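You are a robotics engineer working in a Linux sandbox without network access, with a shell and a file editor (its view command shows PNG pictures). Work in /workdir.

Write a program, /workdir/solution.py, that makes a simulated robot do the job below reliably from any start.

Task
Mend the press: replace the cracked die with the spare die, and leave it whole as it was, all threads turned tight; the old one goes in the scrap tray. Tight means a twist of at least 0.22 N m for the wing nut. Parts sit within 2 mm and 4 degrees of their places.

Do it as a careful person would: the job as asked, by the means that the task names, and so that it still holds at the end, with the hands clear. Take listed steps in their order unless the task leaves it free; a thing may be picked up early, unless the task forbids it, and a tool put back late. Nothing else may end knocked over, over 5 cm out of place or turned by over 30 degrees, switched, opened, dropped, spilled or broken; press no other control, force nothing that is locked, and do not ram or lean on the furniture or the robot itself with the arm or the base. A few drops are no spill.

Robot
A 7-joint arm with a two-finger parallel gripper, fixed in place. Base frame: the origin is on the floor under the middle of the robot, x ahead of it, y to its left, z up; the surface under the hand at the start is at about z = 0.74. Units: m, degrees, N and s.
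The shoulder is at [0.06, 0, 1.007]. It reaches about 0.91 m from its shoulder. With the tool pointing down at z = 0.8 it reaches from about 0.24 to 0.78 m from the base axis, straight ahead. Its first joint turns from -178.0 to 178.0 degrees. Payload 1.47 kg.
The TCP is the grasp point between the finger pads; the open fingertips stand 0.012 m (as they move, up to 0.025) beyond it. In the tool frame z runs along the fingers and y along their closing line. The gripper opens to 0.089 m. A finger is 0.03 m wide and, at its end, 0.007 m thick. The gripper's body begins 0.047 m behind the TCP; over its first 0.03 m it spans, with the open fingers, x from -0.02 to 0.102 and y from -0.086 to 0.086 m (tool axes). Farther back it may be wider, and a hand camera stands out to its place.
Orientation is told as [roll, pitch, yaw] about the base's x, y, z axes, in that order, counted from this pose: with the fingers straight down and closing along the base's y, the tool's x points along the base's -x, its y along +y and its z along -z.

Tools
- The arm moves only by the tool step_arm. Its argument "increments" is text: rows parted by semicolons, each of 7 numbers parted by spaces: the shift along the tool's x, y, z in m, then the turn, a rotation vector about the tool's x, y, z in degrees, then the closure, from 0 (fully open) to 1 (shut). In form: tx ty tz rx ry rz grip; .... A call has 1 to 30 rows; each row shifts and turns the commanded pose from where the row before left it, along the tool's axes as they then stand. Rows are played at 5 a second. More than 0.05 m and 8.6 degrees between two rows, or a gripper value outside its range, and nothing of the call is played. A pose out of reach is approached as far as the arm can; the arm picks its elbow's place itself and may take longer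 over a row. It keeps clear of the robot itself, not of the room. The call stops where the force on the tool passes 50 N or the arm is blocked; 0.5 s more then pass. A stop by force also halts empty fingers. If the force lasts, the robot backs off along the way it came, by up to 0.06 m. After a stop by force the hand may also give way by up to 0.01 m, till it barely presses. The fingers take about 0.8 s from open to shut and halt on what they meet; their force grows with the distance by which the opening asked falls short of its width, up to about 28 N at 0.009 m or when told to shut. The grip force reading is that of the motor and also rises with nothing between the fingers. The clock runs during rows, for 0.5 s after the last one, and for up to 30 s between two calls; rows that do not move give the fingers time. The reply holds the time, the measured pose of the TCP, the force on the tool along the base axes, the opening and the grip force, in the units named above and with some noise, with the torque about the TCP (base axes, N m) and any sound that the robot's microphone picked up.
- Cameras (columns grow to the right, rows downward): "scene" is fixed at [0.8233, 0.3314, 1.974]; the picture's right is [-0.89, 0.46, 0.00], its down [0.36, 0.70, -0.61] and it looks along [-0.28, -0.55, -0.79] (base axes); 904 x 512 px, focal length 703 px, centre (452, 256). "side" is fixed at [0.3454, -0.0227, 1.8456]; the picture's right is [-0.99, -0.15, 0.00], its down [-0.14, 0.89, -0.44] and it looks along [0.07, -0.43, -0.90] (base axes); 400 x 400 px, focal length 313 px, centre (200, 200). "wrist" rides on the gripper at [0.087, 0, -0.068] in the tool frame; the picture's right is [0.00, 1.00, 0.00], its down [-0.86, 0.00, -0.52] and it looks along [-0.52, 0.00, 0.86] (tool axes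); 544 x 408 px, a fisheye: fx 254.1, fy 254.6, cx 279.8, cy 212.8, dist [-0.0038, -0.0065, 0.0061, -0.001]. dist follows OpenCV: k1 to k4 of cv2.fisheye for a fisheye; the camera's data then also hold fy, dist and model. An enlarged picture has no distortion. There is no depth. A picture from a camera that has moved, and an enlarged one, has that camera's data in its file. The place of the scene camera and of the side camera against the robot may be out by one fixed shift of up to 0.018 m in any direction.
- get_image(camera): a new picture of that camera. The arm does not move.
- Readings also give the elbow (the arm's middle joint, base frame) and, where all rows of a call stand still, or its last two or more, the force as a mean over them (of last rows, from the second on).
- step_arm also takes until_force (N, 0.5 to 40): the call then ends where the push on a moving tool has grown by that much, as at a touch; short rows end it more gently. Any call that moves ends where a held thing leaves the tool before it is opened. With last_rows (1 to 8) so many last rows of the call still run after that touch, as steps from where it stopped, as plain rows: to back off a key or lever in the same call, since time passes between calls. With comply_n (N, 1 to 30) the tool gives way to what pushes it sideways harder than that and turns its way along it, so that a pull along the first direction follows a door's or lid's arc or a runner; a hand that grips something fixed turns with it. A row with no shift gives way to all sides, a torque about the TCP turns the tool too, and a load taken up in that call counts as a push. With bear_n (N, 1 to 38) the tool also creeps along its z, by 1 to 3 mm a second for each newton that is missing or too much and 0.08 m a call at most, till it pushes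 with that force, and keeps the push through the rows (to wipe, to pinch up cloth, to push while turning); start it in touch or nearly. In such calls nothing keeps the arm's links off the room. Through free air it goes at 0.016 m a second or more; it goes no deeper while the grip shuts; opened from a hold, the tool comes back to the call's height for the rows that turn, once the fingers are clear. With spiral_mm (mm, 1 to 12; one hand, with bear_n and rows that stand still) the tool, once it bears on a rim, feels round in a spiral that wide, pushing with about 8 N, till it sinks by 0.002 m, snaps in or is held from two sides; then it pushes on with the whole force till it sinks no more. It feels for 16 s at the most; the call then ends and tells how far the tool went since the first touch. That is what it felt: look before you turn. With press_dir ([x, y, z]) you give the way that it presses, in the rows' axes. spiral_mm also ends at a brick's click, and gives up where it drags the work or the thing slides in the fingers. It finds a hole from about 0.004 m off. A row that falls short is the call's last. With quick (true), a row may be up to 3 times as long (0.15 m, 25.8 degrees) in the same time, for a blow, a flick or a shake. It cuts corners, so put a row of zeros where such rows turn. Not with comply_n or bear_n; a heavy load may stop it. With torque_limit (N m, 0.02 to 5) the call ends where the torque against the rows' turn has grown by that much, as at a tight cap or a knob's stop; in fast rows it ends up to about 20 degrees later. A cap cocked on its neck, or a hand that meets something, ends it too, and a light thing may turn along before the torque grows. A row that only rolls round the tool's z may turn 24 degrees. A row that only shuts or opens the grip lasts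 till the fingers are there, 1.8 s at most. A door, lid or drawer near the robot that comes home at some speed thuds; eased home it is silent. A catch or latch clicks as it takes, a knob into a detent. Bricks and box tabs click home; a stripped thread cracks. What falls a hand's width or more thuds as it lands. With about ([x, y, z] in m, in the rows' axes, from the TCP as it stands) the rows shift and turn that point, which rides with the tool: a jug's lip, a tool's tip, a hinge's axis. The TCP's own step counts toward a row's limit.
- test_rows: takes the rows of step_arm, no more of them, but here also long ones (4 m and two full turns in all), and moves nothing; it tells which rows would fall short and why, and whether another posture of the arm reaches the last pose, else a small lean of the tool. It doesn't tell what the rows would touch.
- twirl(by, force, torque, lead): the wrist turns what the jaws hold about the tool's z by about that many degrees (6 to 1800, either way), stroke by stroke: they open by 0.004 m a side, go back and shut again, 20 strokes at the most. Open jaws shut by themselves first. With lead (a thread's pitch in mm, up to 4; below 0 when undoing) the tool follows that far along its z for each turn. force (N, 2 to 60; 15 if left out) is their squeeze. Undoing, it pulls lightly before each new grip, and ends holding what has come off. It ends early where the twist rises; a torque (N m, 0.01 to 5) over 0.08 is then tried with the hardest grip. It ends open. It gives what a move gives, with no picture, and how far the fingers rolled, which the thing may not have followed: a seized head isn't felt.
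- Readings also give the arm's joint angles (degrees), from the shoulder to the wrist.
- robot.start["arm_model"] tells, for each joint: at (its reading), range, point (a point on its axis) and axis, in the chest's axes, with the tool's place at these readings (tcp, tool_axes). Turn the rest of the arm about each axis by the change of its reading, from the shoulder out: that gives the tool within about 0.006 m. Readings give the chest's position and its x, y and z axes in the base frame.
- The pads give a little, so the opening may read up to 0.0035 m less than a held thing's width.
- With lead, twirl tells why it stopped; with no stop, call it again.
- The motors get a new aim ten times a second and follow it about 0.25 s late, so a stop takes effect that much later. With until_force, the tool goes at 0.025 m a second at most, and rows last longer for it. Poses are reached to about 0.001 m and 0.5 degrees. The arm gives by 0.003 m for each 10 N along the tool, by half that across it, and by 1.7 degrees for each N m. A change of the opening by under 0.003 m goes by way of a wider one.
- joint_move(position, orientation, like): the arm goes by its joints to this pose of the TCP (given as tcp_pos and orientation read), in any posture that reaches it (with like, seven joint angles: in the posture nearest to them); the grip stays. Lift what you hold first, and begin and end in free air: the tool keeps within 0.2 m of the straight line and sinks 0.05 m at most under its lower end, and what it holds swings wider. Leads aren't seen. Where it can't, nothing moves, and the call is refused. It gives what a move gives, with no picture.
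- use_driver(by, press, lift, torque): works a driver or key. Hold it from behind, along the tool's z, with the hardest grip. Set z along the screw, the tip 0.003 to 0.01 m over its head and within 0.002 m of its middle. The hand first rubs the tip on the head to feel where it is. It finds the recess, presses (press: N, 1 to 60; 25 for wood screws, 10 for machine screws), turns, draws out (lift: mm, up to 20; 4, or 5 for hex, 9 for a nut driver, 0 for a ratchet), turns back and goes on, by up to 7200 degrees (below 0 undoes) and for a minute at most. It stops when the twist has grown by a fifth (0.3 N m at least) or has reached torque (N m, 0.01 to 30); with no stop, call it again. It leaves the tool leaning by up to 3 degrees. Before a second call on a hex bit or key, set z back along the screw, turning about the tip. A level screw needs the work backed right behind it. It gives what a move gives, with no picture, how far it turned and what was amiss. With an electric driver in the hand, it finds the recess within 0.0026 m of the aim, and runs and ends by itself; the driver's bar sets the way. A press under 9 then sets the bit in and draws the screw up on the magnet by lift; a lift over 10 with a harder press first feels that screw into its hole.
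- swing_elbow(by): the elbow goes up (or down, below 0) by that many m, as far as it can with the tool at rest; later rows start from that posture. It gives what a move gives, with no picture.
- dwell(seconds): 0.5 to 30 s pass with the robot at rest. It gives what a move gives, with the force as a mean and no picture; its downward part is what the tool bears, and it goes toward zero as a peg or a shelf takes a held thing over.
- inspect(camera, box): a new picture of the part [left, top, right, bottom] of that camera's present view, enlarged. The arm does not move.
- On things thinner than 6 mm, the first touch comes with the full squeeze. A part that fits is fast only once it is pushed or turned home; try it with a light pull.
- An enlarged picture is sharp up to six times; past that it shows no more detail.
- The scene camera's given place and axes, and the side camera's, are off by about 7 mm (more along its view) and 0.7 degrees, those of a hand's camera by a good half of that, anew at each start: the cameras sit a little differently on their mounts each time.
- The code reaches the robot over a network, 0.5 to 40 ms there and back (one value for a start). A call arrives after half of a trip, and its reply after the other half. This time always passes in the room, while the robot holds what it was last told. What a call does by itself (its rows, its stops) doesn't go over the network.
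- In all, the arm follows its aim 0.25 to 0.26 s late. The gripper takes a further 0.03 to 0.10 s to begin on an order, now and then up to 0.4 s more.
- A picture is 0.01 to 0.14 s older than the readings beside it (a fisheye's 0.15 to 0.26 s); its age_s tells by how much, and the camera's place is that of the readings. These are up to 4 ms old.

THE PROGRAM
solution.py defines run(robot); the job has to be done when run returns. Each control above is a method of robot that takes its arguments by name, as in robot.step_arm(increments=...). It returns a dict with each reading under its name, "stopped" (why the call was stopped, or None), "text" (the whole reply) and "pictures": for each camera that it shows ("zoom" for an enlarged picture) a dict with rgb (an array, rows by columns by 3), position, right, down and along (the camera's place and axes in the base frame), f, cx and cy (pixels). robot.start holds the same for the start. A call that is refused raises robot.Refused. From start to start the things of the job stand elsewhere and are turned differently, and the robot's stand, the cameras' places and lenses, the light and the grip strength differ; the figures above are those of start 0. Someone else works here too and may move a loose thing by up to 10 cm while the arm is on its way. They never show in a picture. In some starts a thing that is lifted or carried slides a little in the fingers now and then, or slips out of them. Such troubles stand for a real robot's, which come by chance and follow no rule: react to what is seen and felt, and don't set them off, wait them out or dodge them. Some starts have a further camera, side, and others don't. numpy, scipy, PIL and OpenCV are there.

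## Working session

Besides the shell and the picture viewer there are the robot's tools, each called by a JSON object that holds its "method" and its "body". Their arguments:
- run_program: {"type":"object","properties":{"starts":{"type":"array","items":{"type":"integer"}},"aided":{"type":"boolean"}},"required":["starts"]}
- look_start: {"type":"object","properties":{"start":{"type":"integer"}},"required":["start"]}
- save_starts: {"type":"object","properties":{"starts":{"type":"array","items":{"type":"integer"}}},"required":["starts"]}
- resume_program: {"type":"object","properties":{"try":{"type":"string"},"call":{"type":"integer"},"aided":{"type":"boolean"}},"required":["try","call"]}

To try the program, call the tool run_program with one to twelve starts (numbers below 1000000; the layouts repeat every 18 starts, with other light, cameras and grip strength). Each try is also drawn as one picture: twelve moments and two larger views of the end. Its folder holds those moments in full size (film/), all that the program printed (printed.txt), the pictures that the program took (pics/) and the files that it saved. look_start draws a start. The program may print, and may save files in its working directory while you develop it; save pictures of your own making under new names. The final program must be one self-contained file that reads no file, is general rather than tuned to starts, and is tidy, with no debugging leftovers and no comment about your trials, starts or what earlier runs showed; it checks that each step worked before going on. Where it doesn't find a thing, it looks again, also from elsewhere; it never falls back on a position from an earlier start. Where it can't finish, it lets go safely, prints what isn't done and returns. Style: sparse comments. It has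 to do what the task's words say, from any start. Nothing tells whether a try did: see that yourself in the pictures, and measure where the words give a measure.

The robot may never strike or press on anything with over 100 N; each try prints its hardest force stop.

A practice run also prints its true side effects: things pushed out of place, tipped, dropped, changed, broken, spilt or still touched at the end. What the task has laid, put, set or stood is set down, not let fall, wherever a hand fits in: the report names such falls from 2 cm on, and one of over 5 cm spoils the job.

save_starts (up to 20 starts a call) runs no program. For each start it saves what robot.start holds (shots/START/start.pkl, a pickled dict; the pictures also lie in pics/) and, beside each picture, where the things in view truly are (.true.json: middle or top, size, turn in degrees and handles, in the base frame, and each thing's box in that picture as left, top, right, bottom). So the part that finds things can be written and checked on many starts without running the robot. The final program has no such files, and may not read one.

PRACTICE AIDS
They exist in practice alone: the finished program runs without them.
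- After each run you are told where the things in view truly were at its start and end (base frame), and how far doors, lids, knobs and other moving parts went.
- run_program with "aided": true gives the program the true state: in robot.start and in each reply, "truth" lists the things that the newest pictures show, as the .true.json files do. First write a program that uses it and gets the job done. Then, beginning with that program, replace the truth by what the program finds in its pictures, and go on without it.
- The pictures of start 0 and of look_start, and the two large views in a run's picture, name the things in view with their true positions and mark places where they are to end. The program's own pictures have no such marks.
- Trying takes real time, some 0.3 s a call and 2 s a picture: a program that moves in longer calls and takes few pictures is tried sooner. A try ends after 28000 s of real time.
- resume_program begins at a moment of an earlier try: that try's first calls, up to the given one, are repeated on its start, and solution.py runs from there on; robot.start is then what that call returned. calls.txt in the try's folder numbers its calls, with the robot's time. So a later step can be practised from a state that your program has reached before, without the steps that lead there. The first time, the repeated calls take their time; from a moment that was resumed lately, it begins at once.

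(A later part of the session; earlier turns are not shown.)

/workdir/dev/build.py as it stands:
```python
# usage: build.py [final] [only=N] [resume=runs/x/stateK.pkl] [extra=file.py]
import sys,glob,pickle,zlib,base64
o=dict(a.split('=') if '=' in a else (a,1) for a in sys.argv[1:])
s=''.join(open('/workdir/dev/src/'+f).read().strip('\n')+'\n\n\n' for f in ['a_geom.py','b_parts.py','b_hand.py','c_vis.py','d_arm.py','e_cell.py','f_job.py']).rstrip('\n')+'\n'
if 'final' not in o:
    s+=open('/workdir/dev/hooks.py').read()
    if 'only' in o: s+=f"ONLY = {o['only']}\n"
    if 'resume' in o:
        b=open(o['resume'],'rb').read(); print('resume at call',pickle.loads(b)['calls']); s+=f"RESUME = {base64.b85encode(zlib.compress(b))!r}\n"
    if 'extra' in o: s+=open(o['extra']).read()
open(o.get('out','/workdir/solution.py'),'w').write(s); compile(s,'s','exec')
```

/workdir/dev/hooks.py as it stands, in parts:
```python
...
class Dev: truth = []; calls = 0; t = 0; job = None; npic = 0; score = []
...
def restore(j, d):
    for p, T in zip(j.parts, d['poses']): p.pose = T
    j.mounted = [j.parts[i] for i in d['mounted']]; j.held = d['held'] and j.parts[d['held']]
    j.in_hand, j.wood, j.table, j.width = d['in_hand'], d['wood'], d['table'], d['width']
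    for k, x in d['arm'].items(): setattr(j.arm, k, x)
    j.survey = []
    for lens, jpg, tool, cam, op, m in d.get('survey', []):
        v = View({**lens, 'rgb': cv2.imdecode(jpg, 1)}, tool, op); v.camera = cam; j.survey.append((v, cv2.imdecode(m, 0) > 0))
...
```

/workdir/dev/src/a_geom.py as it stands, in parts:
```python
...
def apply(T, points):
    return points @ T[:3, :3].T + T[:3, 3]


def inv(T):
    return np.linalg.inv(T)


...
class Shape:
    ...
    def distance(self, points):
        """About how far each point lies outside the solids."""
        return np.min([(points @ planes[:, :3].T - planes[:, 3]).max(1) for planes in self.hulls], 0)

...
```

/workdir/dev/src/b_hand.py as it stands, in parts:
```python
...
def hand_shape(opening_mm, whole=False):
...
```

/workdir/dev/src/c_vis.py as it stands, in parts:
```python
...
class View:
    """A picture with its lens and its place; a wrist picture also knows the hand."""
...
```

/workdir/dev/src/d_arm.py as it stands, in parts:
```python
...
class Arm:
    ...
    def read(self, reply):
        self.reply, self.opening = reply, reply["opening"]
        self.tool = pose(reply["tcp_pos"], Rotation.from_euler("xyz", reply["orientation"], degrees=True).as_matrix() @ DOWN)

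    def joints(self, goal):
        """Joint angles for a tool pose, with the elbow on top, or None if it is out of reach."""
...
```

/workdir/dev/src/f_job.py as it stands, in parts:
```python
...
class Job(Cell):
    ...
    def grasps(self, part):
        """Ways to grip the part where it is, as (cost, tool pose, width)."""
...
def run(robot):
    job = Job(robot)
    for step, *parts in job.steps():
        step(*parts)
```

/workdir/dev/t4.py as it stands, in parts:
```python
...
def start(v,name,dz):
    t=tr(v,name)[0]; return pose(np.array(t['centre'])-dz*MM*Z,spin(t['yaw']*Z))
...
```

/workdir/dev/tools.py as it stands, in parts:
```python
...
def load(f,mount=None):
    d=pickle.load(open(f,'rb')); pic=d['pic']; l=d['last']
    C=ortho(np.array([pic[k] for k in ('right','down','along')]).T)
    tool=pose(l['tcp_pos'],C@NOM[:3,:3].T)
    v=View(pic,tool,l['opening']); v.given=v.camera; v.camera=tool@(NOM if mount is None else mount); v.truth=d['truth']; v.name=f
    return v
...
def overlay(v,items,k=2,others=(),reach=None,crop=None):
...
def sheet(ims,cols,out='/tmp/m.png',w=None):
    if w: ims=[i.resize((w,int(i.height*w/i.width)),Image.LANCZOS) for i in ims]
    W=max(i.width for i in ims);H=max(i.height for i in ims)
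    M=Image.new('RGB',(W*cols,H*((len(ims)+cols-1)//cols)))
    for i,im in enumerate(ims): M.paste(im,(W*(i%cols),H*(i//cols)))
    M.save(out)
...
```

```bash
cd /workdir; for s in 18 25 30 32; do echo; grep -v '   \. ' runs/018_start$s/log.txt | cut -c1-260; done; grep '   \. ' runs/018_start32/log.txt | cut -c1-250 | head -8
```

```text
[0 0] ===== 0 survey_table
[0 0] green_spots [array([ 0.34, -0.47,  0.77]), array([ 0.25, -0.55,  0.77]), array([ 0.43, -0.39,  0.77])] (0.1s) []
[15 17] calibrate True [ 332.39 -480.87  836.07] yaw 45.2 tilt 0.0 | err [0.39 0.13 0.07] yaw 0.2 truetilt 0 mount [ 1.22  0.69 -9.42] [ 0.12 -0.35 -0.33] (1.3s) [0.64 0.75]
[15 17] likely_places scrap tray 25 [(0.58, [0.177, -0.634]), (0.58, [0.176, -0.634]), (0.57, [0.176, -0.634])] (7.2s) []
[15 17] likely_places scrap tray 25 [(0.57, [-0.161, -0.884]), (0.4, [0.664, -0.496]), (0.37, [0.663, -0.498])] (8.4s) []
[15 17] likely_places scrap tray 25 [(0.56, [0.175, -0.635]), (0.56, [0.175, -0.635]), (0.55, [0.176, -0.635])] (8.4s) []
[15 17] likely_places scrap tray 25 [(0.59, [0.172, -0.633]), (0.58, [0.173, -0.632]), (0.56, [0.174, -0.634])] (8.0s) []
[18 51] likely_places scrap tray 19 [(0.75, [0.174, -0.635]), (0.73, [0.174, -0.636]), (0.71, [0.174, -0.636])] (5.6s) []
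[19 51] find scrap tray [ 173.75 -632.71  755.26] yaw 45.3 tilt 0.1 | err [0.75 0.29 0.26] yaw 0.3 truetilt 0 (38.1s) [0.67 0.4  0.67 0.38 0.37]
[19 51] likely_places spare die 25 [(0.41, [0.524, -0.54]), (0.26, [0.689, -0.486]), (0.23, [0.756, -0.441])] (1.1s) []
[19 51] likely_places spare die 25 [(0.44, [0.52, -0.539]), (0.25, [-0.101, -0.896]), (0.24, [-0.031, -0.953])] (1.1s) []
[19 51] likely_places spare die 25 [(0.4, [0.521, -0.541]), (0.25, [0.377, -0.415]), (0.24, [0.752, -0.049])] (1.3s) []
[19 51] likely_places spare die 25 [(0.32, [0.517, -0.541]), (0.27, [0.78, -0.389]), (0.27, [0.777, -0.389])] (1.4s) []
[22 64] likely_places spare die 17 [(0.35, [0.52, -0.539]), (0.25, [0.645, -0.479]), (0.24, [0.853, -0.355])] (0.7s) []
[23 64] find spare die [ 520.26 -540.    751.58] yaw 36.5 tilt 0.0 | err [1.26 0.   0.58] yaw -0.5 truetilt 0 (5.9s) [0.78 0.78 0.66 0.43 0.42]

[0 0] ===== 0 survey_table
[0 0] green_spots [array([0.52, 0.07, 0.77]), array([ 0.52, -0.05,  0.77]), array([0.6 , 0.16, 0.77])] (0.1s) []
[15 18] calibrate True [525.12  44.89 835.77] yaw 90.2 tilt 0.0 | err [ 0.12 -0.11 -0.23] yaw 0.2 truetilt 0 mount [0.62 3.35 1.1 ] [ 0.2   0.23 -0.27] (1.3s) [0.62 0.72]
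[15 18] likely_places scrap tray 25 [(0.55, [0.524, -0.172]), (0.54, [0.523, -0.172]), (0.53, [0.525, -0.173])] (7.5s) []
[15 18] likely_places scrap tray 25 [(0.54, [0.798, 0.254]), (0.53, [0.798, 0.253]), (0.52, [0.798, 0.273])] (7.8s) []
[15 18] likely_places scrap tray 25 [(0.52, [0.524, -0.173]), (0.51, [0.524, -0.175]), (0.51, [0.522, -0.173])] (8.6s) []
[15 18] likely_places scrap tray 25 [(0.56, [0.521, -0.177]), (0.56, [0.521, -0.177]), (0.47, [0.519, -0.175])] (8.4s) []
[18 52] likely_places scrap tray 20 [(0.71, [0.525, -0.176]), (0.68, [0.524, -0.177]), (0.68, [0.524, -0.177])] (5.6s) []
[19 52] find scrap tray [ 520.24 -177.7   754.77] yaw 0.3 tilt 0.0 | err [ 0.24 -2.7  -0.23] yaw 0.3 truetilt 0 (38.4s) [0.58 0.44 0.43 0.44 0.4 ]
[19 52] likely_places spare die 25 [(0.31, [0.441, 0.241]), (0.27, [0.19, 0.186]), (0.24, [0.192, -0.092])] (1.4s) []
[19 52] likely_places spare die 25 [(0.41, [0.44, 0.241]), (0.21, [0.171, -0.093]), (0.2, [0.851, 0.241])] (1.4s) []
[19 52] likely_places spare die 25 [(0.39, [0.44, 0.242]), (0.27, [0.174, -0.098]), (0.23, [0.186, 0.184])] (1.4s) []
[19 52] likely_places spare die 25 [(0.28, [0.491, 0.033]), (0.28, [0.492, 0.057]), (0.23, [0.784, 0.479])] (1.4s) []
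[22 68] likely_places spare die 25 [(0.4, [0.443, 0.241]), (0.24, [0.539, -0.011]), (0.22, [0.185, 0.207])] (0.8s) []
[23 68] find spare die [442.23 239.52 751.23] yaw 35.8 tilt 0.0 | err [0.23 0.52 0.23] yaw -0.2 truetilt 0 (6.8s) [0.87 0.72 0.87 0.72 0.47]

[0 0] ===== 0 survey_table
[0 0] green_spots [array([ 0.39, -0.39,  0.77]), array([ 0.3 , -0.47,  0.77]), array([ 0.48, -0.31,  0.77])] (0.1s) []
[15 19] calibrate True [ 402.86 -410.22  836.38] yaw 45.3 tilt 0.0 | err [-0.14 -0.22  0.38] yaw 0.3 truetilt 0 mount [ 2.16  2.46 -1.75] [ 0.26 -0.36 -0.58] (1.3s) [0.66 0.76]
[15 19] likely_places scrap tray 25 [(0.64, [0.247, -0.563]), (0.63, [0.247, -0.563]), (0.62, [0.248, -0.563])] (7.5s) []
[15 19] likely_places scrap tray 25 [(0.42, [0.43, -0.381]), (0.37, [0.43, -0.38]), (0.36, [0.382, -0.428])] (7.7s) []
[15 19] likely_places scrap tray 25 [(0.63, [0.246, -0.565]), (0.63, [0.246, -0.564]), (0.62, [0.247, -0.565])] (8.6s) []
[15 19] likely_places scrap tray 25 [(0.54, [0.245, -0.562]), (0.54, [0.245, -0.563]), (0.42, [0.236, -0.572])] (8.4s) []
[18 53] likely_places scrap tray 24 [(0.75, [0.246, -0.565]), (0.72, [0.246, -0.567]), (0.72, [0.246, -0.567])] (6.8s) []
[19 53] find scrap tray [ 244.35 -561.92  755.47] yaw 45.3 tilt 0.0 | err [0.35 0.08 0.47] yaw 0.3 truetilt 0 (39.4s) [0.6  0.44 0.43 0.39 0.41]
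[19 53] likely_places spare die 25 [(0.4, [0.631, -0.358]), (0.27, [0.843, -0.305]), (0.25, [0.741, -0.392])] (1.4s) []
[19 53] likely_places spare die 25 [(0.44, [0.624, -0.359]), (0.28, [-0.006, -0.828]), (0.27, [0.382, -0.374])] (1.4s) []
[19 53] likely_places spare die 25 [(0.42, [0.628, -0.361]), (0.23, [0.85, 0.001]), (0.23, [0.382, -0.359])] (1.4s) []
[19 53] likely_places spare die 25 [(0.25, [0.61, -0.321]), (0.23, [0.845, -0.305]), (0.23, [0.875, -0.278])] (1.4s) []
[22 68] likely_places spare die 20 [(0.39, [0.627, -0.36]), (0.24, [0.909, -0.28]), (0.24, [0.71, -0.413])] (0.8s) []
[23 68] find spare die [ 626.17 -360.98  751.85] yaw 5.9 tilt 0.0 | err [0.17 0.02 0.85] yaw -0.1 truetilt 0 (6.7s) [0.95 0.79 0.95 0.79 0.51]

[0 0] ===== 0 survey_table
[0 0] green_spots [array([ 0.43, -0.45,  0.77]), array([ 0.51, -0.36,  0.77]), array([ 0.35, -0.54,  0.77])] (0.1s) []
[15 17] calibrate True [ 438.26 -445.62  835.42] yaw 45.0 tilt 0.0 | err [ 0.26  0.38 -0.58] yaw -0.0 truetilt 0 mount [ 0.64 -1.63 -7.43] [0.53 0.02 0.22] (1.2s) [0.61 0.72]
[15 17] likely_places scrap tray 25 [(0.56, [0.281, -0.598]), (0.55, [0.282, -0.599]), (0.55, [0.281, -0.599])] (7.0s) []
[15 17] likely_places scrap tray 25 [(0.46, [0.814, -0.485]), (0.44, [0.846, -0.373]), (0.42, [0.798, -0.517])] (8.6s) []
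[15 17] likely_places scrap tray 25 [(0.58, [0.801, -0.507]), (0.57, [0.281, -0.6]), (0.56, [0.282, -0.598])] (8.5s) []
[15 17] likely_places scrap tray 25 [(0.56, [0.278, -0.598]), (0.54, [0.28, -0.596]), (0.52, [0.277, -0.599])] (8.1s) []
[18 51] likely_places scrap tray 15 [(0.46, [0.783, -0.517]), (0.43, [0.831, -0.427]), (0.43, [0.832, -0.428])] (4.8s) []
[24 61] likely_places scrap tray 19 [(0.47, [0.28, -0.596]), (0.45, [0.281, -0.595]), (0.38, [0.792, -0.492])] (5.5s) []
[25 61] find scrap tray [ 279.01 -597.91  754.46] yaw 45.1 tilt 0.0 | err [ 0.01  0.09 -0.54] yaw 0.1 truetilt 0 (44.2s) [0.31 0.28 0.32 0.22 0.23 0.2  0.21 0.19]
[25 61] likely_places spare die 25 [(0.31, [0.519, -0.32]), (0.24, [0.745, -0.516]), (0.23, [0.85, -0.353])] (1.2s) []
[25 61] likely_places spare die 25 [(0.32, [0.515, -0.319]), (0.25, [0.052, -0.891]), (0.23, [0.875, -0.608])] (1.2s) []
[25 61] likely_places spare die 25 [(0.42, [0.518, -0.318]), (0.24, [0.735, -0.534]), (0.23, [0.852, -0.36])] (1.2s) []
[25 61] likely_places spare die 25 [(0.33, [0.52, -0.316]), (0.26, [0.735, -0.533]), (0.25, [0.828, -0.361])] (1.3s) []
[28 75] likely_places spare die 19 [(0.4, [0.517, -0.318]), (0.24, [0.4, -0.415]), (0.23, [0.336, -0.597])] (0.7s) []
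[29 75] find spare die [ 516.77 -318.9   750.88] yaw 18.1 tilt 0.0 | err [-0.23  0.1  -0.12] yaw 0.1 truetilt 0 (5.9s) [0.87 0.73 0.87 0.72 0.47]
[1 3]    . joint 1 {'position': [0.4438718683308427, -0.468001705357167, 1.1091330768241985], 'orientation': [0.0, 0.0, 129.42780219603623]} [0.4441, -0.4676, 1.1086] [0.2, 0.1, 129.6] F [-0.3, 0.6, 0.5] M [-0.03, 0.01, 0.02] op 0.0888 j -0.9 -0.3  
[2 4]    . step_ 2  [0.4439, -0.4676, 1.109] [0.1, 0.1, 129.4] F [0.05, 0.06, 0.08] M [0.03, 0.04, -0.03] op 0.0888 j -0.8 -0.2  
[4 8]    . joint 1 {'position': [0.48673594968875816, -0.4135917049196146, 1.048829947460281], 'orientation': [0.0, 0.0, -109.46879233776296]} [0.4871, -0.4132, 1.049] [-0.2, -0.1, -109.5] F [-0.5, -0.8, 0.1] M [0.0, 0.03, -0.04] op 0.0888 j 0.3 -114
[5 9]    . step_ 2  [0.4872, -0.4132, 1.049] [-0.2, -0.1, -109.6] F [-0.06, 0.02, -0.06] M [0.02, 0.02, 0.05] op 0.0888 j 0.3 -114.3  
[8 12]    . joint 1 {'position': [0.4360161990724608, -0.3793249263654771, 1.0480722976680277], 'orientation': [0.0, 24.999999999999996, 130.53120766223702]} [0.4356, -0.3793, 1.0478] [-0.1, 24.8, 130.2] F [1.0, -1.1, -0.8] M [-0.06, 0.02, 0.0] op 0.
[9 13]    . step_ 2  [0.4357, -0.3793, 1.0481] [-0.1, 25.0, 130.4] F [0.13, -0.08, 0.15] M [0.03, 0.03, 0.01] op 0.0888 j -3.2 7.1  
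[12 16]    . joint 1 {'position': [0.3999325766460423, -0.4752768767168985, 1.048829947460281], 'orientation': [0.0, 0.0, 10.531207662237023]} [0.4, -0.4755, 1.0488] [0.0, -0.2, 10.5] F [-0.4, 0.4, 0.5] M [0.0, -0.02, -0.03] op 0.0888 j -3.3 114.2  
[13 17]    . step_ 2  [0.4001, -0.4754, 1.0486] [0.0, -0.2, 10.6] F [-0.07, -0.16, -0.11] M [-0.01, 0.0, -0.01] op 0.0888 j -3.3 114.1  
```

```bash
cd /workdir && python3 dev/build.py
```

```text
(no output)
```

{"method": "run_program", "body": {"starts": [18,25,32], "aided": true}}

```text
start 18: the program ran to its end; ended at 64 s after 23 calls; force stops 0; side effects: none; picture: runs/019_start18/film.png
truly, at the start (base frame, m): spare die middle [0.519, -0.54, 0.751], turned -83.0 degrees; brass barrel middle [0.332, -0.481, 0.862], turned -135.0 degrees; press bridge middle [0.332, -0.481, 0.936], turned -135.0 degrees; wing nut middle [0.375, -0.438, 0.929], turned -135.0 degrees; wing nut middle [0.29, -0.523, 0.929], turned -135.0 degrees; scrap tray top [0.173, -0.633, 0.744], turned -135.0 degrees; press stand middle [0.332, -0.481, 0.836], turned -135.0 degrees; scrap tray middle [0.173, -0.633, 0.755], turned -135.0 degrees
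truly, at the end (base frame, m): spare die middle [0.519, -0.54, 0.751], turned -83.0 degrees; brass barrel middle [0.332, -0.481, 0.862], turned -135.0 degrees; press bridge middle [0.332, -0.481, 0.936], turned -135.0 degrees; wing nut middle [0.375, -0.438, 0.929], turned -135.0 degrees; wing nut middle [0.29, -0.523, 0.929], turned -135.0 degrees; scrap tray top [0.173, -0.633, 0.744], turned -135.0 degrees; press stand middle [0.332, -0.481, 0.836], turned -135.0 degrees; leaflet middle [0.821, -0.451, 0.873], turned -146.0 degrees
FAILED step 1 Trouble('there is no way to grip the first wing nut') 23 63.4

start 25: the program ran to its end; ended at 196 s after 95 calls; force stops 0; side effects: none; picture: runs/019_start25/film.png
truly, at the start (base frame, m): spare die middle [0.442, 0.239, 0.751], turned -84.0 degrees; brass barrel middle [0.525, 0.045, 0.862], turned -90.0 degrees; press bridge middle [0.525, 0.045, 0.936], turned -90.0 degrees; wing nut middle [0.525, 0.105, 0.929], turned -90.0 degrees; wing nut middle [0.525, -0.015, 0.929], turned -90.0 degrees; scrap tray top [0.52, -0.175, 0.744], turned -90.0 degrees; press stand middle [0.525, 0.045, 0.836], turned -90.0 degrees
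truly, at the end (base frame, m): spare die middle [0.442, 0.239, 0.751], turned -84.0 degrees; brass barrel middle [0.526, 0.045, 0.862], turned -90.0 degrees; press bridge middle [0.525, 0.045, 0.937], turned -90.0 degrees; wing nut middle [0.525, 0.105, 0.929], turned -90.0 degrees; wing nut middle [0.383, 0.045, 0.751], turned 180.0 degrees; cracked die middle [0.525, 0.045, 0.815], turned -90.0 degrees; scrap tray top [0.52, -0.175, 0.744], turned -90.0 degrees; press stand middle [0.525, 0.045, 0.836], turned -90.0 degrees; scrap tray middle [0.52, -0.175, 0.755], turned -90.0 degrees
FAILED step 1 Trouble('the first wing nut does not stand where it was put') 95 196.2

start 32: the program ran to its end; ended at 73 s after 29 calls; force stops 0; side effects: none; picture: runs/019_start32/film.png
truly, at the start (base frame, m): spare die middle [0.517, -0.319, 0.751], turned 18.0 degrees; brass barrel middle [0.438, -0.446, 0.862], turned -135.0 degrees; press bridge middle [0.438, -0.446, 0.936], turned -135.0 degrees; wing nut middle [0.481, -0.403, 0.929], turned -135.0 degrees; wing nut middle [0.396, -0.488, 0.929], turned -135.0 degrees; scrap tray top [0.279, -0.598, 0.744], turned -135.0 degrees
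truly, at the end (base frame, m): spare die middle [0.517, -0.319, 0.751], turned 18.0 degrees; brass barrel middle [0.438, -0.446, 0.862], turned -135.0 degrees; press bridge middle [0.438, -0.446, 0.936], turned -135.0 degrees; wing nut middle [0.481, -0.403, 0.929], turned -135.0 degrees; wing nut middle [0.396, -0.488, 0.929], turned -135.0 degrees; scrap tray top [0.279, -0.598, 0.744], turned -135.0 degrees; press stand middle [0.438, -0.446, 0.836], turned -135.0 degrees; leaflet middle [0.892, -0.404, 0.873], turned -118.0 degrees
FAILED step 1 Trouble('there is no way to grip the first wing nut') 29 72.4
```

```bash
cd /workdir; cat >> dev/tools.py <<'EOF'
def views(run):
    out=[]
    with open(f'/workdir/runs/{run}/views.pkl','rb') as f:
        while True:
            try: d=pickle.load(f)
            except EOFError: return out
            v=View({**d['lens'],'rgb':cv2.imdecode(d['png'],1)},d['tool'],d['opening']); v.camera=d['camera']; v.truth=d['truth']; v.call=d['call']; v.state=d['state']; out.append(v)
def offline(run,step=None,state_=None):
    class Rb: start=pickle.load(open('/workdir/shots/0/start.pkl','rb')); Refused=Exception
    j=Job(Rb); Dev.job=j
    d=pickle.load(open(f'/workdir/runs/{run}/state{step}.pkl','rb')); restore(j,d)
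    if state_: restore(j,{**state_,'survey':d['survey']})
    return j
EOF
cat > dev/env.py <<'EOF'
import subprocess,os,time
subprocess.run(['python3','/workdir/dev/build.py','out=/tmp/dev_sol.py']); os.chdir('/tmp')
exec(compile(open('/tmp/dev_sol.py').read(),'/tmp/dev_sol.py','exec')); exec(open('/workdir/dev/tools.py').read())
def log(*a): print(*a)
EOF
cat > dev/lg.sh <<'EOF'
#!/bin/bash
# lg.sh run [from] [to] : short log; with from/to shows every call
if [ -z "$2" ]; then grep -v '   \. \|likely_places\|green_spots' /workdir/runs/$1/log.txt | cut -c1-220
else awk -v a=$2 -v b=$3 '{n=substr($1,2)+0} n>=a&&n<=b' /workdir/runs/$1/log.txt | sed "s/{'position'[^}]*}//" | cut -c1-240; fi
EOF
chmod +x dev/lg.sh; dev/lg.sh 019_start25 23 45;  dev/lg.sh 019_start25 68 95
cat > /tmp/t.py <<'EOF'
exec(open('/workdir/dev/env.py').read())
j=offline('019_start18',1); p=j.nuts[0]
for c,tool,w in j.grasps(p):
    if c==0:
        print(tool[:3,3],j.arm.joints(tool))
        for o in (4,22):
            h=hand_shape(o,True)
            for q in j.parts:
                if q is not p: 
                    d=h.distance(apply(inv(tool)@q.pose,q.shape.skin)); e=q.shape.distance(apply(inv(q.pose)@tool,h.skin)); print(o,q.name,round(d.min()*1000,1),round(e.min()*1000,1))
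vs=views('019_start25'); j=offline('019_start25',1)
ims=[]
for v in vs[-3:]:
    restore(j,v.state); ims.append(overlay(v,[(j.nuts[0].shape,j.nuts[0].pose)],1))
sheet(ims,3)
EOF
python3 /tmp/t.py
```

```text
[23 65] find spare die [442.45 239.54 752.18] yaw 35.8 tilt 0.0 | err [0.45 0.54 1.18] yaw -0.2 truetilt 0 (5.8s) [0.86 0.72 0.85 0.72 0.47]
[23 65] ===== 1 take_off first wing nut
[23 65] choose first wing nut (-90, 0, None) (0.0s) []
[24 68]    . step_ 2  [0.4542, 0.251, 1.0802] [0.0, 0.0, -147.6] F [-0.17, -0.02, 0.03] M [0.0, -0.02, -0.02] op 0.0216 j 18.4 -0.5  
[25 70]    . joint 1  [0.5251, -0.0152, 1.0367] [0.0, 0.0, 90.2] F [-0.2, 0.0, -0.9] M [0.0, 0.01, 0.0] op 0.0216 j 2.5 87.9  
[26 71]    . step_ 3  [0.5255, -0.0138, 0.9905] [0.1, 0.0, 90.3] F [0.9, -0.6, 0.7] M [-0.01, 0.01, -0.01] op 0.0216 j 2.6 87.9  
[27 71] sight first wing nut True [524.82 -15.18 929.95] yaw 90.5 tilt 0.0 | err [-0.18 -0.18  0.95] yaw 0.5 truetilt 0 (0.3s) [0.56 0.55 0.56 0.56 0.33 0.33]
[28 72]    . step_ 1  [0.525, -0.0146, 0.991] [0.0, 0.0, 90.3] F [-0.2, 0.4, -0.6] M [-0.02, -0.01, 0.02] op 0.0216 j 2.6 87.8  
[29 74]    . step_ 7 {'until_force': 5} [0.5248, -0.0146, 0.9592] [0.1, 0.0, 90.3] F [0.5, -0.4, 0.2] M [0.01, -0.01, 0.01] op 0.0216 j 2.6 87.9  
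[30 75]    . step_ 2  [0.5248, -0.016, 0.9596] [0.1, 0.0, 90.8] F [0.4, 0.0, -0.8] M [0.01, -0.05, 0.05] op 0.0216 j 2.5 87.2  
[31 76]    . step_ 2  [0.5249, -0.0146, 0.9581] [0.0, 0.0, 90.8] F [1.0, 0.1, -0.2] M [-0.01, 0.0, 0.04] op 0.0216 j 2.5 87.4  
[32 77]    . step_ 2  [0.525, -0.0149, 0.9594] [0.0, 0.0, 90.3] F [0.7, -0.2, 0.6] M [-0.01, 0.0, 0.03] op 0.0216 j 2.5 87.9  
[33 78]    . step_ 2  [0.5241, -0.0154, 0.9582] [0.0, 0.0, 90.3] F [0.5, 0.2, 0.2] M [0.0, 0.02, -0.02] op 0.0216 j 2.5 87.8  
[34 79]    . step_ 2  [0.5244, -0.0153, 0.9587] [-0.2, -0.2, 90.7] F [0.2, -0.2, -0.5] M [0.02, 0.0, 0.0] op 0.0216 j 2.4 87.2  
[35 80]    . step_ 2  [0.5243, -0.0154, 0.9585] [-0.2, -0.2, 90.7] F [-0.9, -0.3, -0.1] M [-0.03, -0.01, 0.02] op 0.0216 j 2.4 87.2  
[35 80] settle [-0.51 -0.23 -0.3 ] [ 0.21 -0.18  0.16] (0.0s) []
[36 82]    . step_ 2  [0.5251, -0.0158, 0.9581] [0.2, 0.2, 90.4] F [-0.42, -0.76, -0.17] M [0.01, 0.0, -0.17] op 0.004 j 2.5 87.9  
[37 84]    . step_ 11  [0.524, -0.0145, 0.9589] [0.0, 0.0, -31.3] F [-1.7, 1.5, -0.3] M [0.1, 0.12, -0.05] op 0.004 j 1.3 -150.6  
[38 88]    . step_ 14  [0.5253, -0.0143, 0.9597] [0.1, 0.1, 148.6] F [0.1, -0.3, -0.4] M [-0.01, 0.0, 0.01] op 0.0224 j 2.2 29.8  
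[39 89]    . step_ 1  [0.525, -0.0148, 0.9596] [0.2, 0.1, 148.6] F [-0.76, -0.25, 0.09] M [0.0, 0.01, -0.02] op 0.004 j 2.1 29.8  
[40 91]    . step_ 8  [0.5248, -0.0151, 0.9604] [0.0, 0.0, -31.5] F [-2.5, 1.0, 2.3] M [0.04, 0.18, -0.03] op 0.004 j 1.2 -150.4  
[40 91]       SLID first wing nut [0.61 0.22 2.25] [0.525, -0.015, 0.93] 0
[41 95]    . step_ 14  [0.5246, -0.0153, 0.9607] [0.2, 0.0, 148.5] F [0.8, 0.0, 0.1] M [0.03, 0.01, 0.02] op 0.0218 j 2.1 29.8  
[42 96]    . step_ 1  [0.5255, -0.0152, 0.9606] [0.1, 0.1, 148.5] F [1.48, 0.4, 0.0] M [0.0, -0.01, -0.01] op 0.0042 j 2.1 29.8  
[43 98]    . step_ 8  [0.5245, -0.0147, 0.9612] [0.1, 0.1, -31.6] F [-2.0, 1.6, 0.5] M [0.0, -0.04, -0.02] op 0.0042 j 1.1 -150.4  
[43 98]       SLID first wing nut [ 0.09 -0.02  2.05] [0.525, -0.015, 0.931] 0
[44 102]    . step_ 14  [0.5263, -0.0155, 0.9616] [0.0, 0.1, 148.2] F [0.1, -0.5, 0.5] M [0.01, 0.0, 0.03] op 0.0221 j 2.2 30.0  
[45 103]    . step_ 1  [0.5261, -0.0158, 0.9615] [0.0, 0.2, 148.2] F [0.11, -0.29, 0.4] M [-0.01, 0.01, 0.01] op 0.0041 j 2.2 30.0  
[68 149]    . step_ 1  [0.5256, -0.0152, 0.9659] [0.0, 0.3, 148.4] F [-0.38, -0.36, 0.19] M [0.0, 0.02, 0.01] op 0.0041 j 1.8 29.8  
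[69 151]    . step_ 8  [0.5242, -0.0149, 0.9664] [0.1, 0.0, -31.8] F [-1.4, 2.2, 1.1] M [0.15, 0.14, -0.01] op 0.0041 j 0.5 -150.2  
[69 151]       SLID first wing nut [-0.01  0.31  3.25] [0.525, -0.015, 0.935] 0
[70 152]    . step_ 4  [0.5243, -0.0149, 0.9665] [0.1, 0.1, -31.8] F [0.55, 1.99, -7.77] M [0.02, -0.04, 0.0] op 0.0041 j 0.5 -150.2  
[70 152]       SLID first wing nut [0.02 0.26 3.35] [0.525, -0.015, 0.935] 0
[71 153]    . step_ 1  [0.5243, -0.0149, 0.9665] [0.1, 0.1, -31.8] F [-2.6, 2.7, 0.4] M [0.02, 0.06, -0.01] op 0.0041 j 0.5 -150.2  
[71 153]       SLID first wing nut [0.02 0.26 3.35] [0.525, -0.015, 0.935] 0
[72 157]    . step_ 14  [0.5247, -0.0158, 0.9666] [0.2, 0.1, 148.1] F [0.6, -1.0, 1.2] M [-0.01, 0.01, -0.01] op 0.0222 j 1.7 30.1  
[73 158]    . step_ 1  [0.525, -0.0153, 0.9665] [0.1, 0.1, 148.2] F [0.78, 0.9, -0.26] M [0.04, -0.02, 0.04] op 0.0038 j 1.8 30.1  
[74 160]    . step_ 9  [0.5251, -0.015, 0.967] [-0.3, 0.0, -31.9] F [-2.0, -0.9, 0.8] M [-0.03, 0.03, 0.01] op 0.0038 j 0.4 -149.7  
[74 160]       SLID first wing nut [0.81 0.14 3.85] [0.525, -0.015, 0.935] 0
[75 162]    . step_ 4  [0.5251, -0.015, 0.967] [-0.4, 0.1, -32.0] F [-0.21, -2.14, -10.96] M [-0.07, -0.04, 0.02] op 0.0038 j 0.5 -149.5  
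[75 162]       SLID first wing nut [0.75 0.2  3.85] [0.525, -0.015, 0.935] 0
[76 163]    . step_ 1  [0.5251, -0.015, 0.967] [-0.3, 0.0, -32.0] F [-2.5, -0.4, -6.4] M [-0.06, 0.07, -0.02] op 0.0038 j 0.5 -149.6  
[76 163]       SLID first wing nut [0.81 0.14 3.85] [0.525, -0.015, 0.935] 0
[77 167]    . step_ 14  [0.5256, -0.0149, 0.9674] [0.0, 0.2, 148.2] F [-0.5, 0.3, 0.9] M [0.03, -0.01, -0.02] op 0.0221 j 1.7 30.0  
[78 168]    . step_ 1  [0.5254, -0.0153, 0.9672] [0.1, 0.2, 148.2] F [-0.24, -0.38, 0.07] M [-0.05, 0.02, 0.04] op 0.0039 j 1.7 30.0  
[79 170]    . step_ 8  [0.5249, -0.0149, 0.9681] [-0.2, 0.0, -31.7] F [-0.8, -1.1, -1.3] M [0.05, 0.18, -0.03] op 0.0039 j 0.3 -150.0  
[79 170]       SLID first wing nut [0.59 0.11 3.95] [0.525, -0.015, 0.936] 0
[80 172]    . step_ 4  [0.525, -0.0148, 0.9681] [-0.3, 0.0, -31.8] F [-0.11, -2.25, -8.65] M [0.0, 0.09, 0.02] op 0.0039 j 0.3 -149.8  
[80 172]       SLID first wing nut [0.62 0.03 3.95] [0.525, -0.015, 0.936] 0
[81 172]    . step_ 1  [0.5249, -0.0148, 0.9681] [-0.1, -0.1, -31.8] F [-2.5, -0.2, 0.3] M [0.04, 0.18, 0.03] op 0.0039 j 0.3 -149.9  
[81 172]       SLID first wing nut [ 0.59 -0.03  3.95] [0.525, -0.015, 0.936] 0
[82 176]    . step_ 14  [0.525, -0.0157, 0.9682] [0.2, 0.0, 148.2] F [0.3, 0.4, 0.0] M [-0.01, 0.02, 0.05] op 0.0219 j 1.6 30.0  
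[83 177]    . step_ 1  [0.5249, -0.0153, 0.969] [0.2, 0.0, 148.3] F [0.32, 0.55, -0.31] M [0.04, -0.05, 0.04] op 0.0036 j 1.7 30.0  
[84 179]    . step_ 8  [0.5251, -0.0156, 0.9694] [0.0, -0.1, -31.6] F [-0.5, 0.9, -0.4] M [-0.02, 0.02, 0.03] op 0.0036 j 0.3 -150.2  
[84 179]       SLID first wing nut [1.18 0.49 5.25] [0.525, -0.015, 0.936] 0
[85 181]    . step_ 4  [0.5253, -0.0155, 0.9732] [0.0, -0.1, -31.8] F [0.13, -0.11, -0.11] M [-0.01, 0.03, 0.02] op 0.0036 j 0.3 -150.1  
[85 181]       SLID first wing nut [ 0.77 -0.55  5.05] [0.525, -0.016, 0.94] 0
[86 182]    . step_ 6 {'until_force': 14} [0.5252, -0.0153, 0.9958] [0.0, -0.1, -31.8] F [0.4, -0.4, 0.5] M [-0.01, 0.01, 0.01] op 0.0036 j 0.3 -150.0  
[86 182]       SLID first wing nut [1.11 0.18 4.65] [0.525, -0.015, 0.963] 0
[86 182] choose first wing nut (148, 0, (array([0.37, 0.05, 0.74]), 180)) (0.3s) []
[87 184]    . step_ 2  [0.5254, -0.0137, 1.0544] [0.0, -0.1, -31.8] F [-0.1, -0.3, -0.5] M [-0.01, 0.02, 0.0] op 0.0036 j 0.3 -149.9  
[87 184]       SLID first wing nut [0.11 0.09 5.25] [0.526, -0.014, 1.021] 0
[88 188]    . joint 1  [0.3655, 0.0453, 1.0507] [0.1, -0.1, -179.9] F [-1.0, -0.1, -0.9] M [-0.01, 0.02, -0.05] op 0.0036 j 0.4 8.2  
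[88 188]       SLID first wing nut [0.28 0.27 5.55] [0.365, 0.045, 1.017] 0
[89 190]    . step_ 9  [0.3648, 0.0449, 0.8252] [0.2, 0.2, 179.7] F [0.4, 0.2, -1.2] M [-0.01, 0.02, 0.02] op 0.0036 j 1.1 8.7  
[89 190]       SLID first wing nut [ 0.81 -0.19  5.05] [0.365, 0.045, 0.792] 0
[90 190] sight_held first wing nut [348.81  45.03 794.59] yaw 180.0 tilt 5.6 | err [-16.19   0.03   2.59] yaw -0.0 truetilt 0 inhand [-17.26  -0.11  41.11] [  5.93  -0.08 -56.99] (0.3s) [0.44 0.46 0.58 0.5  0.56 0.52]
[91 192]    . step_ 2  [0.3781, 0.0449, 0.7954] [0.0, 5.8, 179.6] F [0.4, 0.3, -0.4] M [0.02, 0.03, -0.05] op 0.0036 j 1.8 10.2  
[91 192]       SLID first wing nut [15.67  0.    3.  ] [0.381, 0.045, 0.762] 6
[92 194]    . step_ 11 {'until_force': 2.5} [0.3783, 0.0446, 0.7848] [0.0, 5.8, 179.6] F [0.7, -0.7, -0.9] M [0.03, 0.02, 0.0] op 0.0036 j 1.8 10.4 STOP stopped in row 8: the force on the tool changed by as much as was asked; the commanded 
[92 194]       SLID first wing nut [16.53 -0.3   2.49] [0.382, 0.045, 0.752] 6
[93 195]    . step_ 2  [0.3782, 0.0446, 0.7848] [0.0, 5.8, 179.6] F [0.18, 0.17, 0.29] M [0.0, 0.02, 0.01] op 0.0219 j 1.8 10.4  
[94 196]    . step_ 3  [0.3773, 0.0451, 0.8132] [0.0, 5.8, 179.6] F [-0.5, -0.6, 0.0] M [-0.04, 0.02, 0.03] op 0.0219 j 1.7 9.8  
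[95 196] sight first wing nut False [365.31  44.81 752.8 ] yaw 179.9 tilt 0.2 | err [-17.69  -0.19   1.8 ] yaw -0.1 truetilt 0 (0.3s) [0.06 0.25 0.14 0.17 0.07 0.11]
[95 196] Traceback (most recent call last):
[ 0.29 -0.52  0.96] [-66.27  20.     0.    92.5   -0.01  67.51  68.64]
4 press 1.5 2.5
4 scrap tray 163.4 163.3
4 spare die 170.5 186.5
4 cracked die 106.5 106.5
4 barrel 26.5 26.5
4 bridge 14.5 13.8
4 second wing nut 70.4 83.0
22 press 7.0 7.9
22 scrap tray 163.6 163.4
22 spare die 170.6 183.1
22 cracked die 106.6 106.6
22 barrel 26.6 26.6
22 bridge 14.6 13.0
22 second wing nut 70.4 83.0
[ 0.29 -0.52  0.96] [ -66.27   19.99    0.     92.51   -0.01   67.5  -111.36]
4 press 1.5 2.5
4 scrap tray 163.4 163.3
4 spare die 170.5 186.5
4 cracked die 106.5 106.5
4 barrel 26.5 26.5
4 bridge 14.5 13.8
4 second wing nut 70.4 77.4
22 press 7.0 7.9
22 scrap tray 163.6 163.4
22 spare die 170.6 183.1
22 cracked die 106.6 106.6
22 barrel 26.6 26.6
22 bridge 14.6 13.0
22 second wing nut 70.4 77.4
```

View /tmp/m.png

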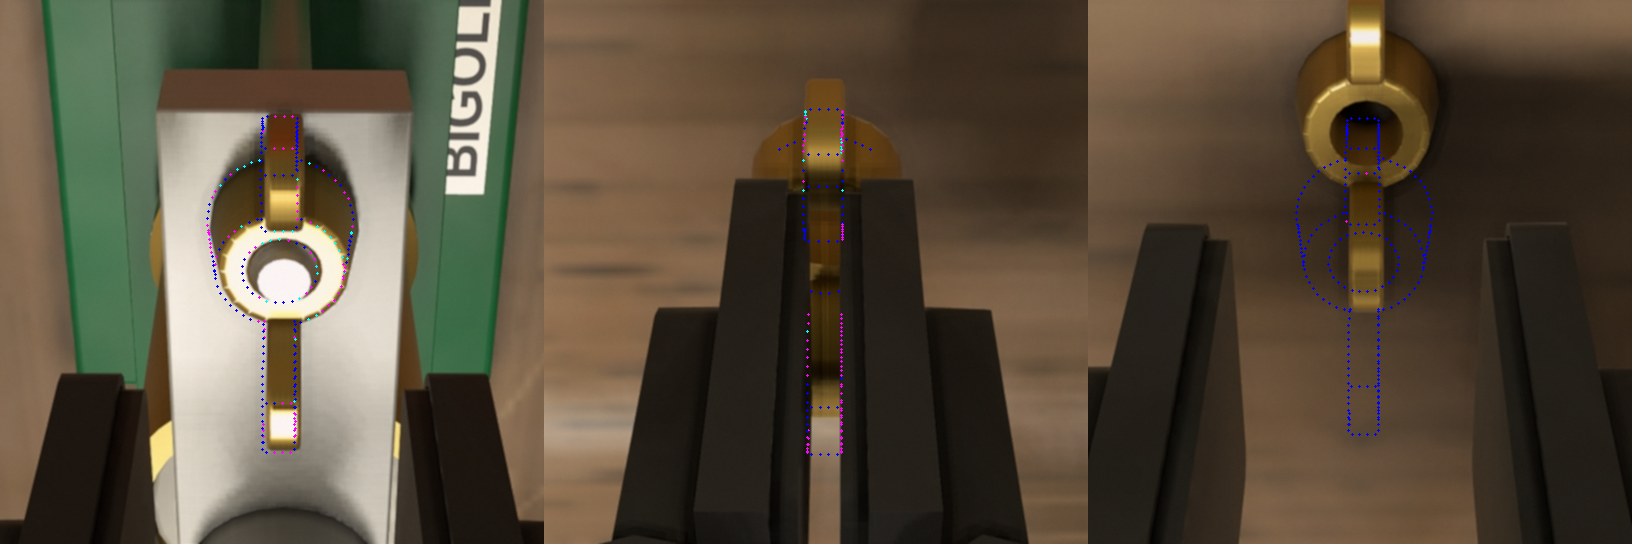

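```bash
cd /workdir; ls; ls dev dev/src; wc -l dev/src/*
```

```text
dev
pics
runs
shots
solution.py
start0
dev:
aided.py
aided2.py
build.py
dims.py
env.py
hooks.py
lg.sh
lib0.py
models_p.py
mont.py
pp.sh
src
t1.py
t2.py
t3.py
t4.py
t5.py
t6.py
t7.py
tools.py

dev/src:
a_geom.py
b_hand.py
b_parts.py
c_vis.py
d_arm.py
e_cell.py
f_job.py
  182 dev/src/a_geom.py
   42 dev/src/b_hand.py
   65 dev/src/b_parts.py
  165 dev/src/c_vis.py
  138 dev/src/d_arm.py
  240 dev/src/e_cell.py
  321 dev/src/f_job.py
 1153 total
```

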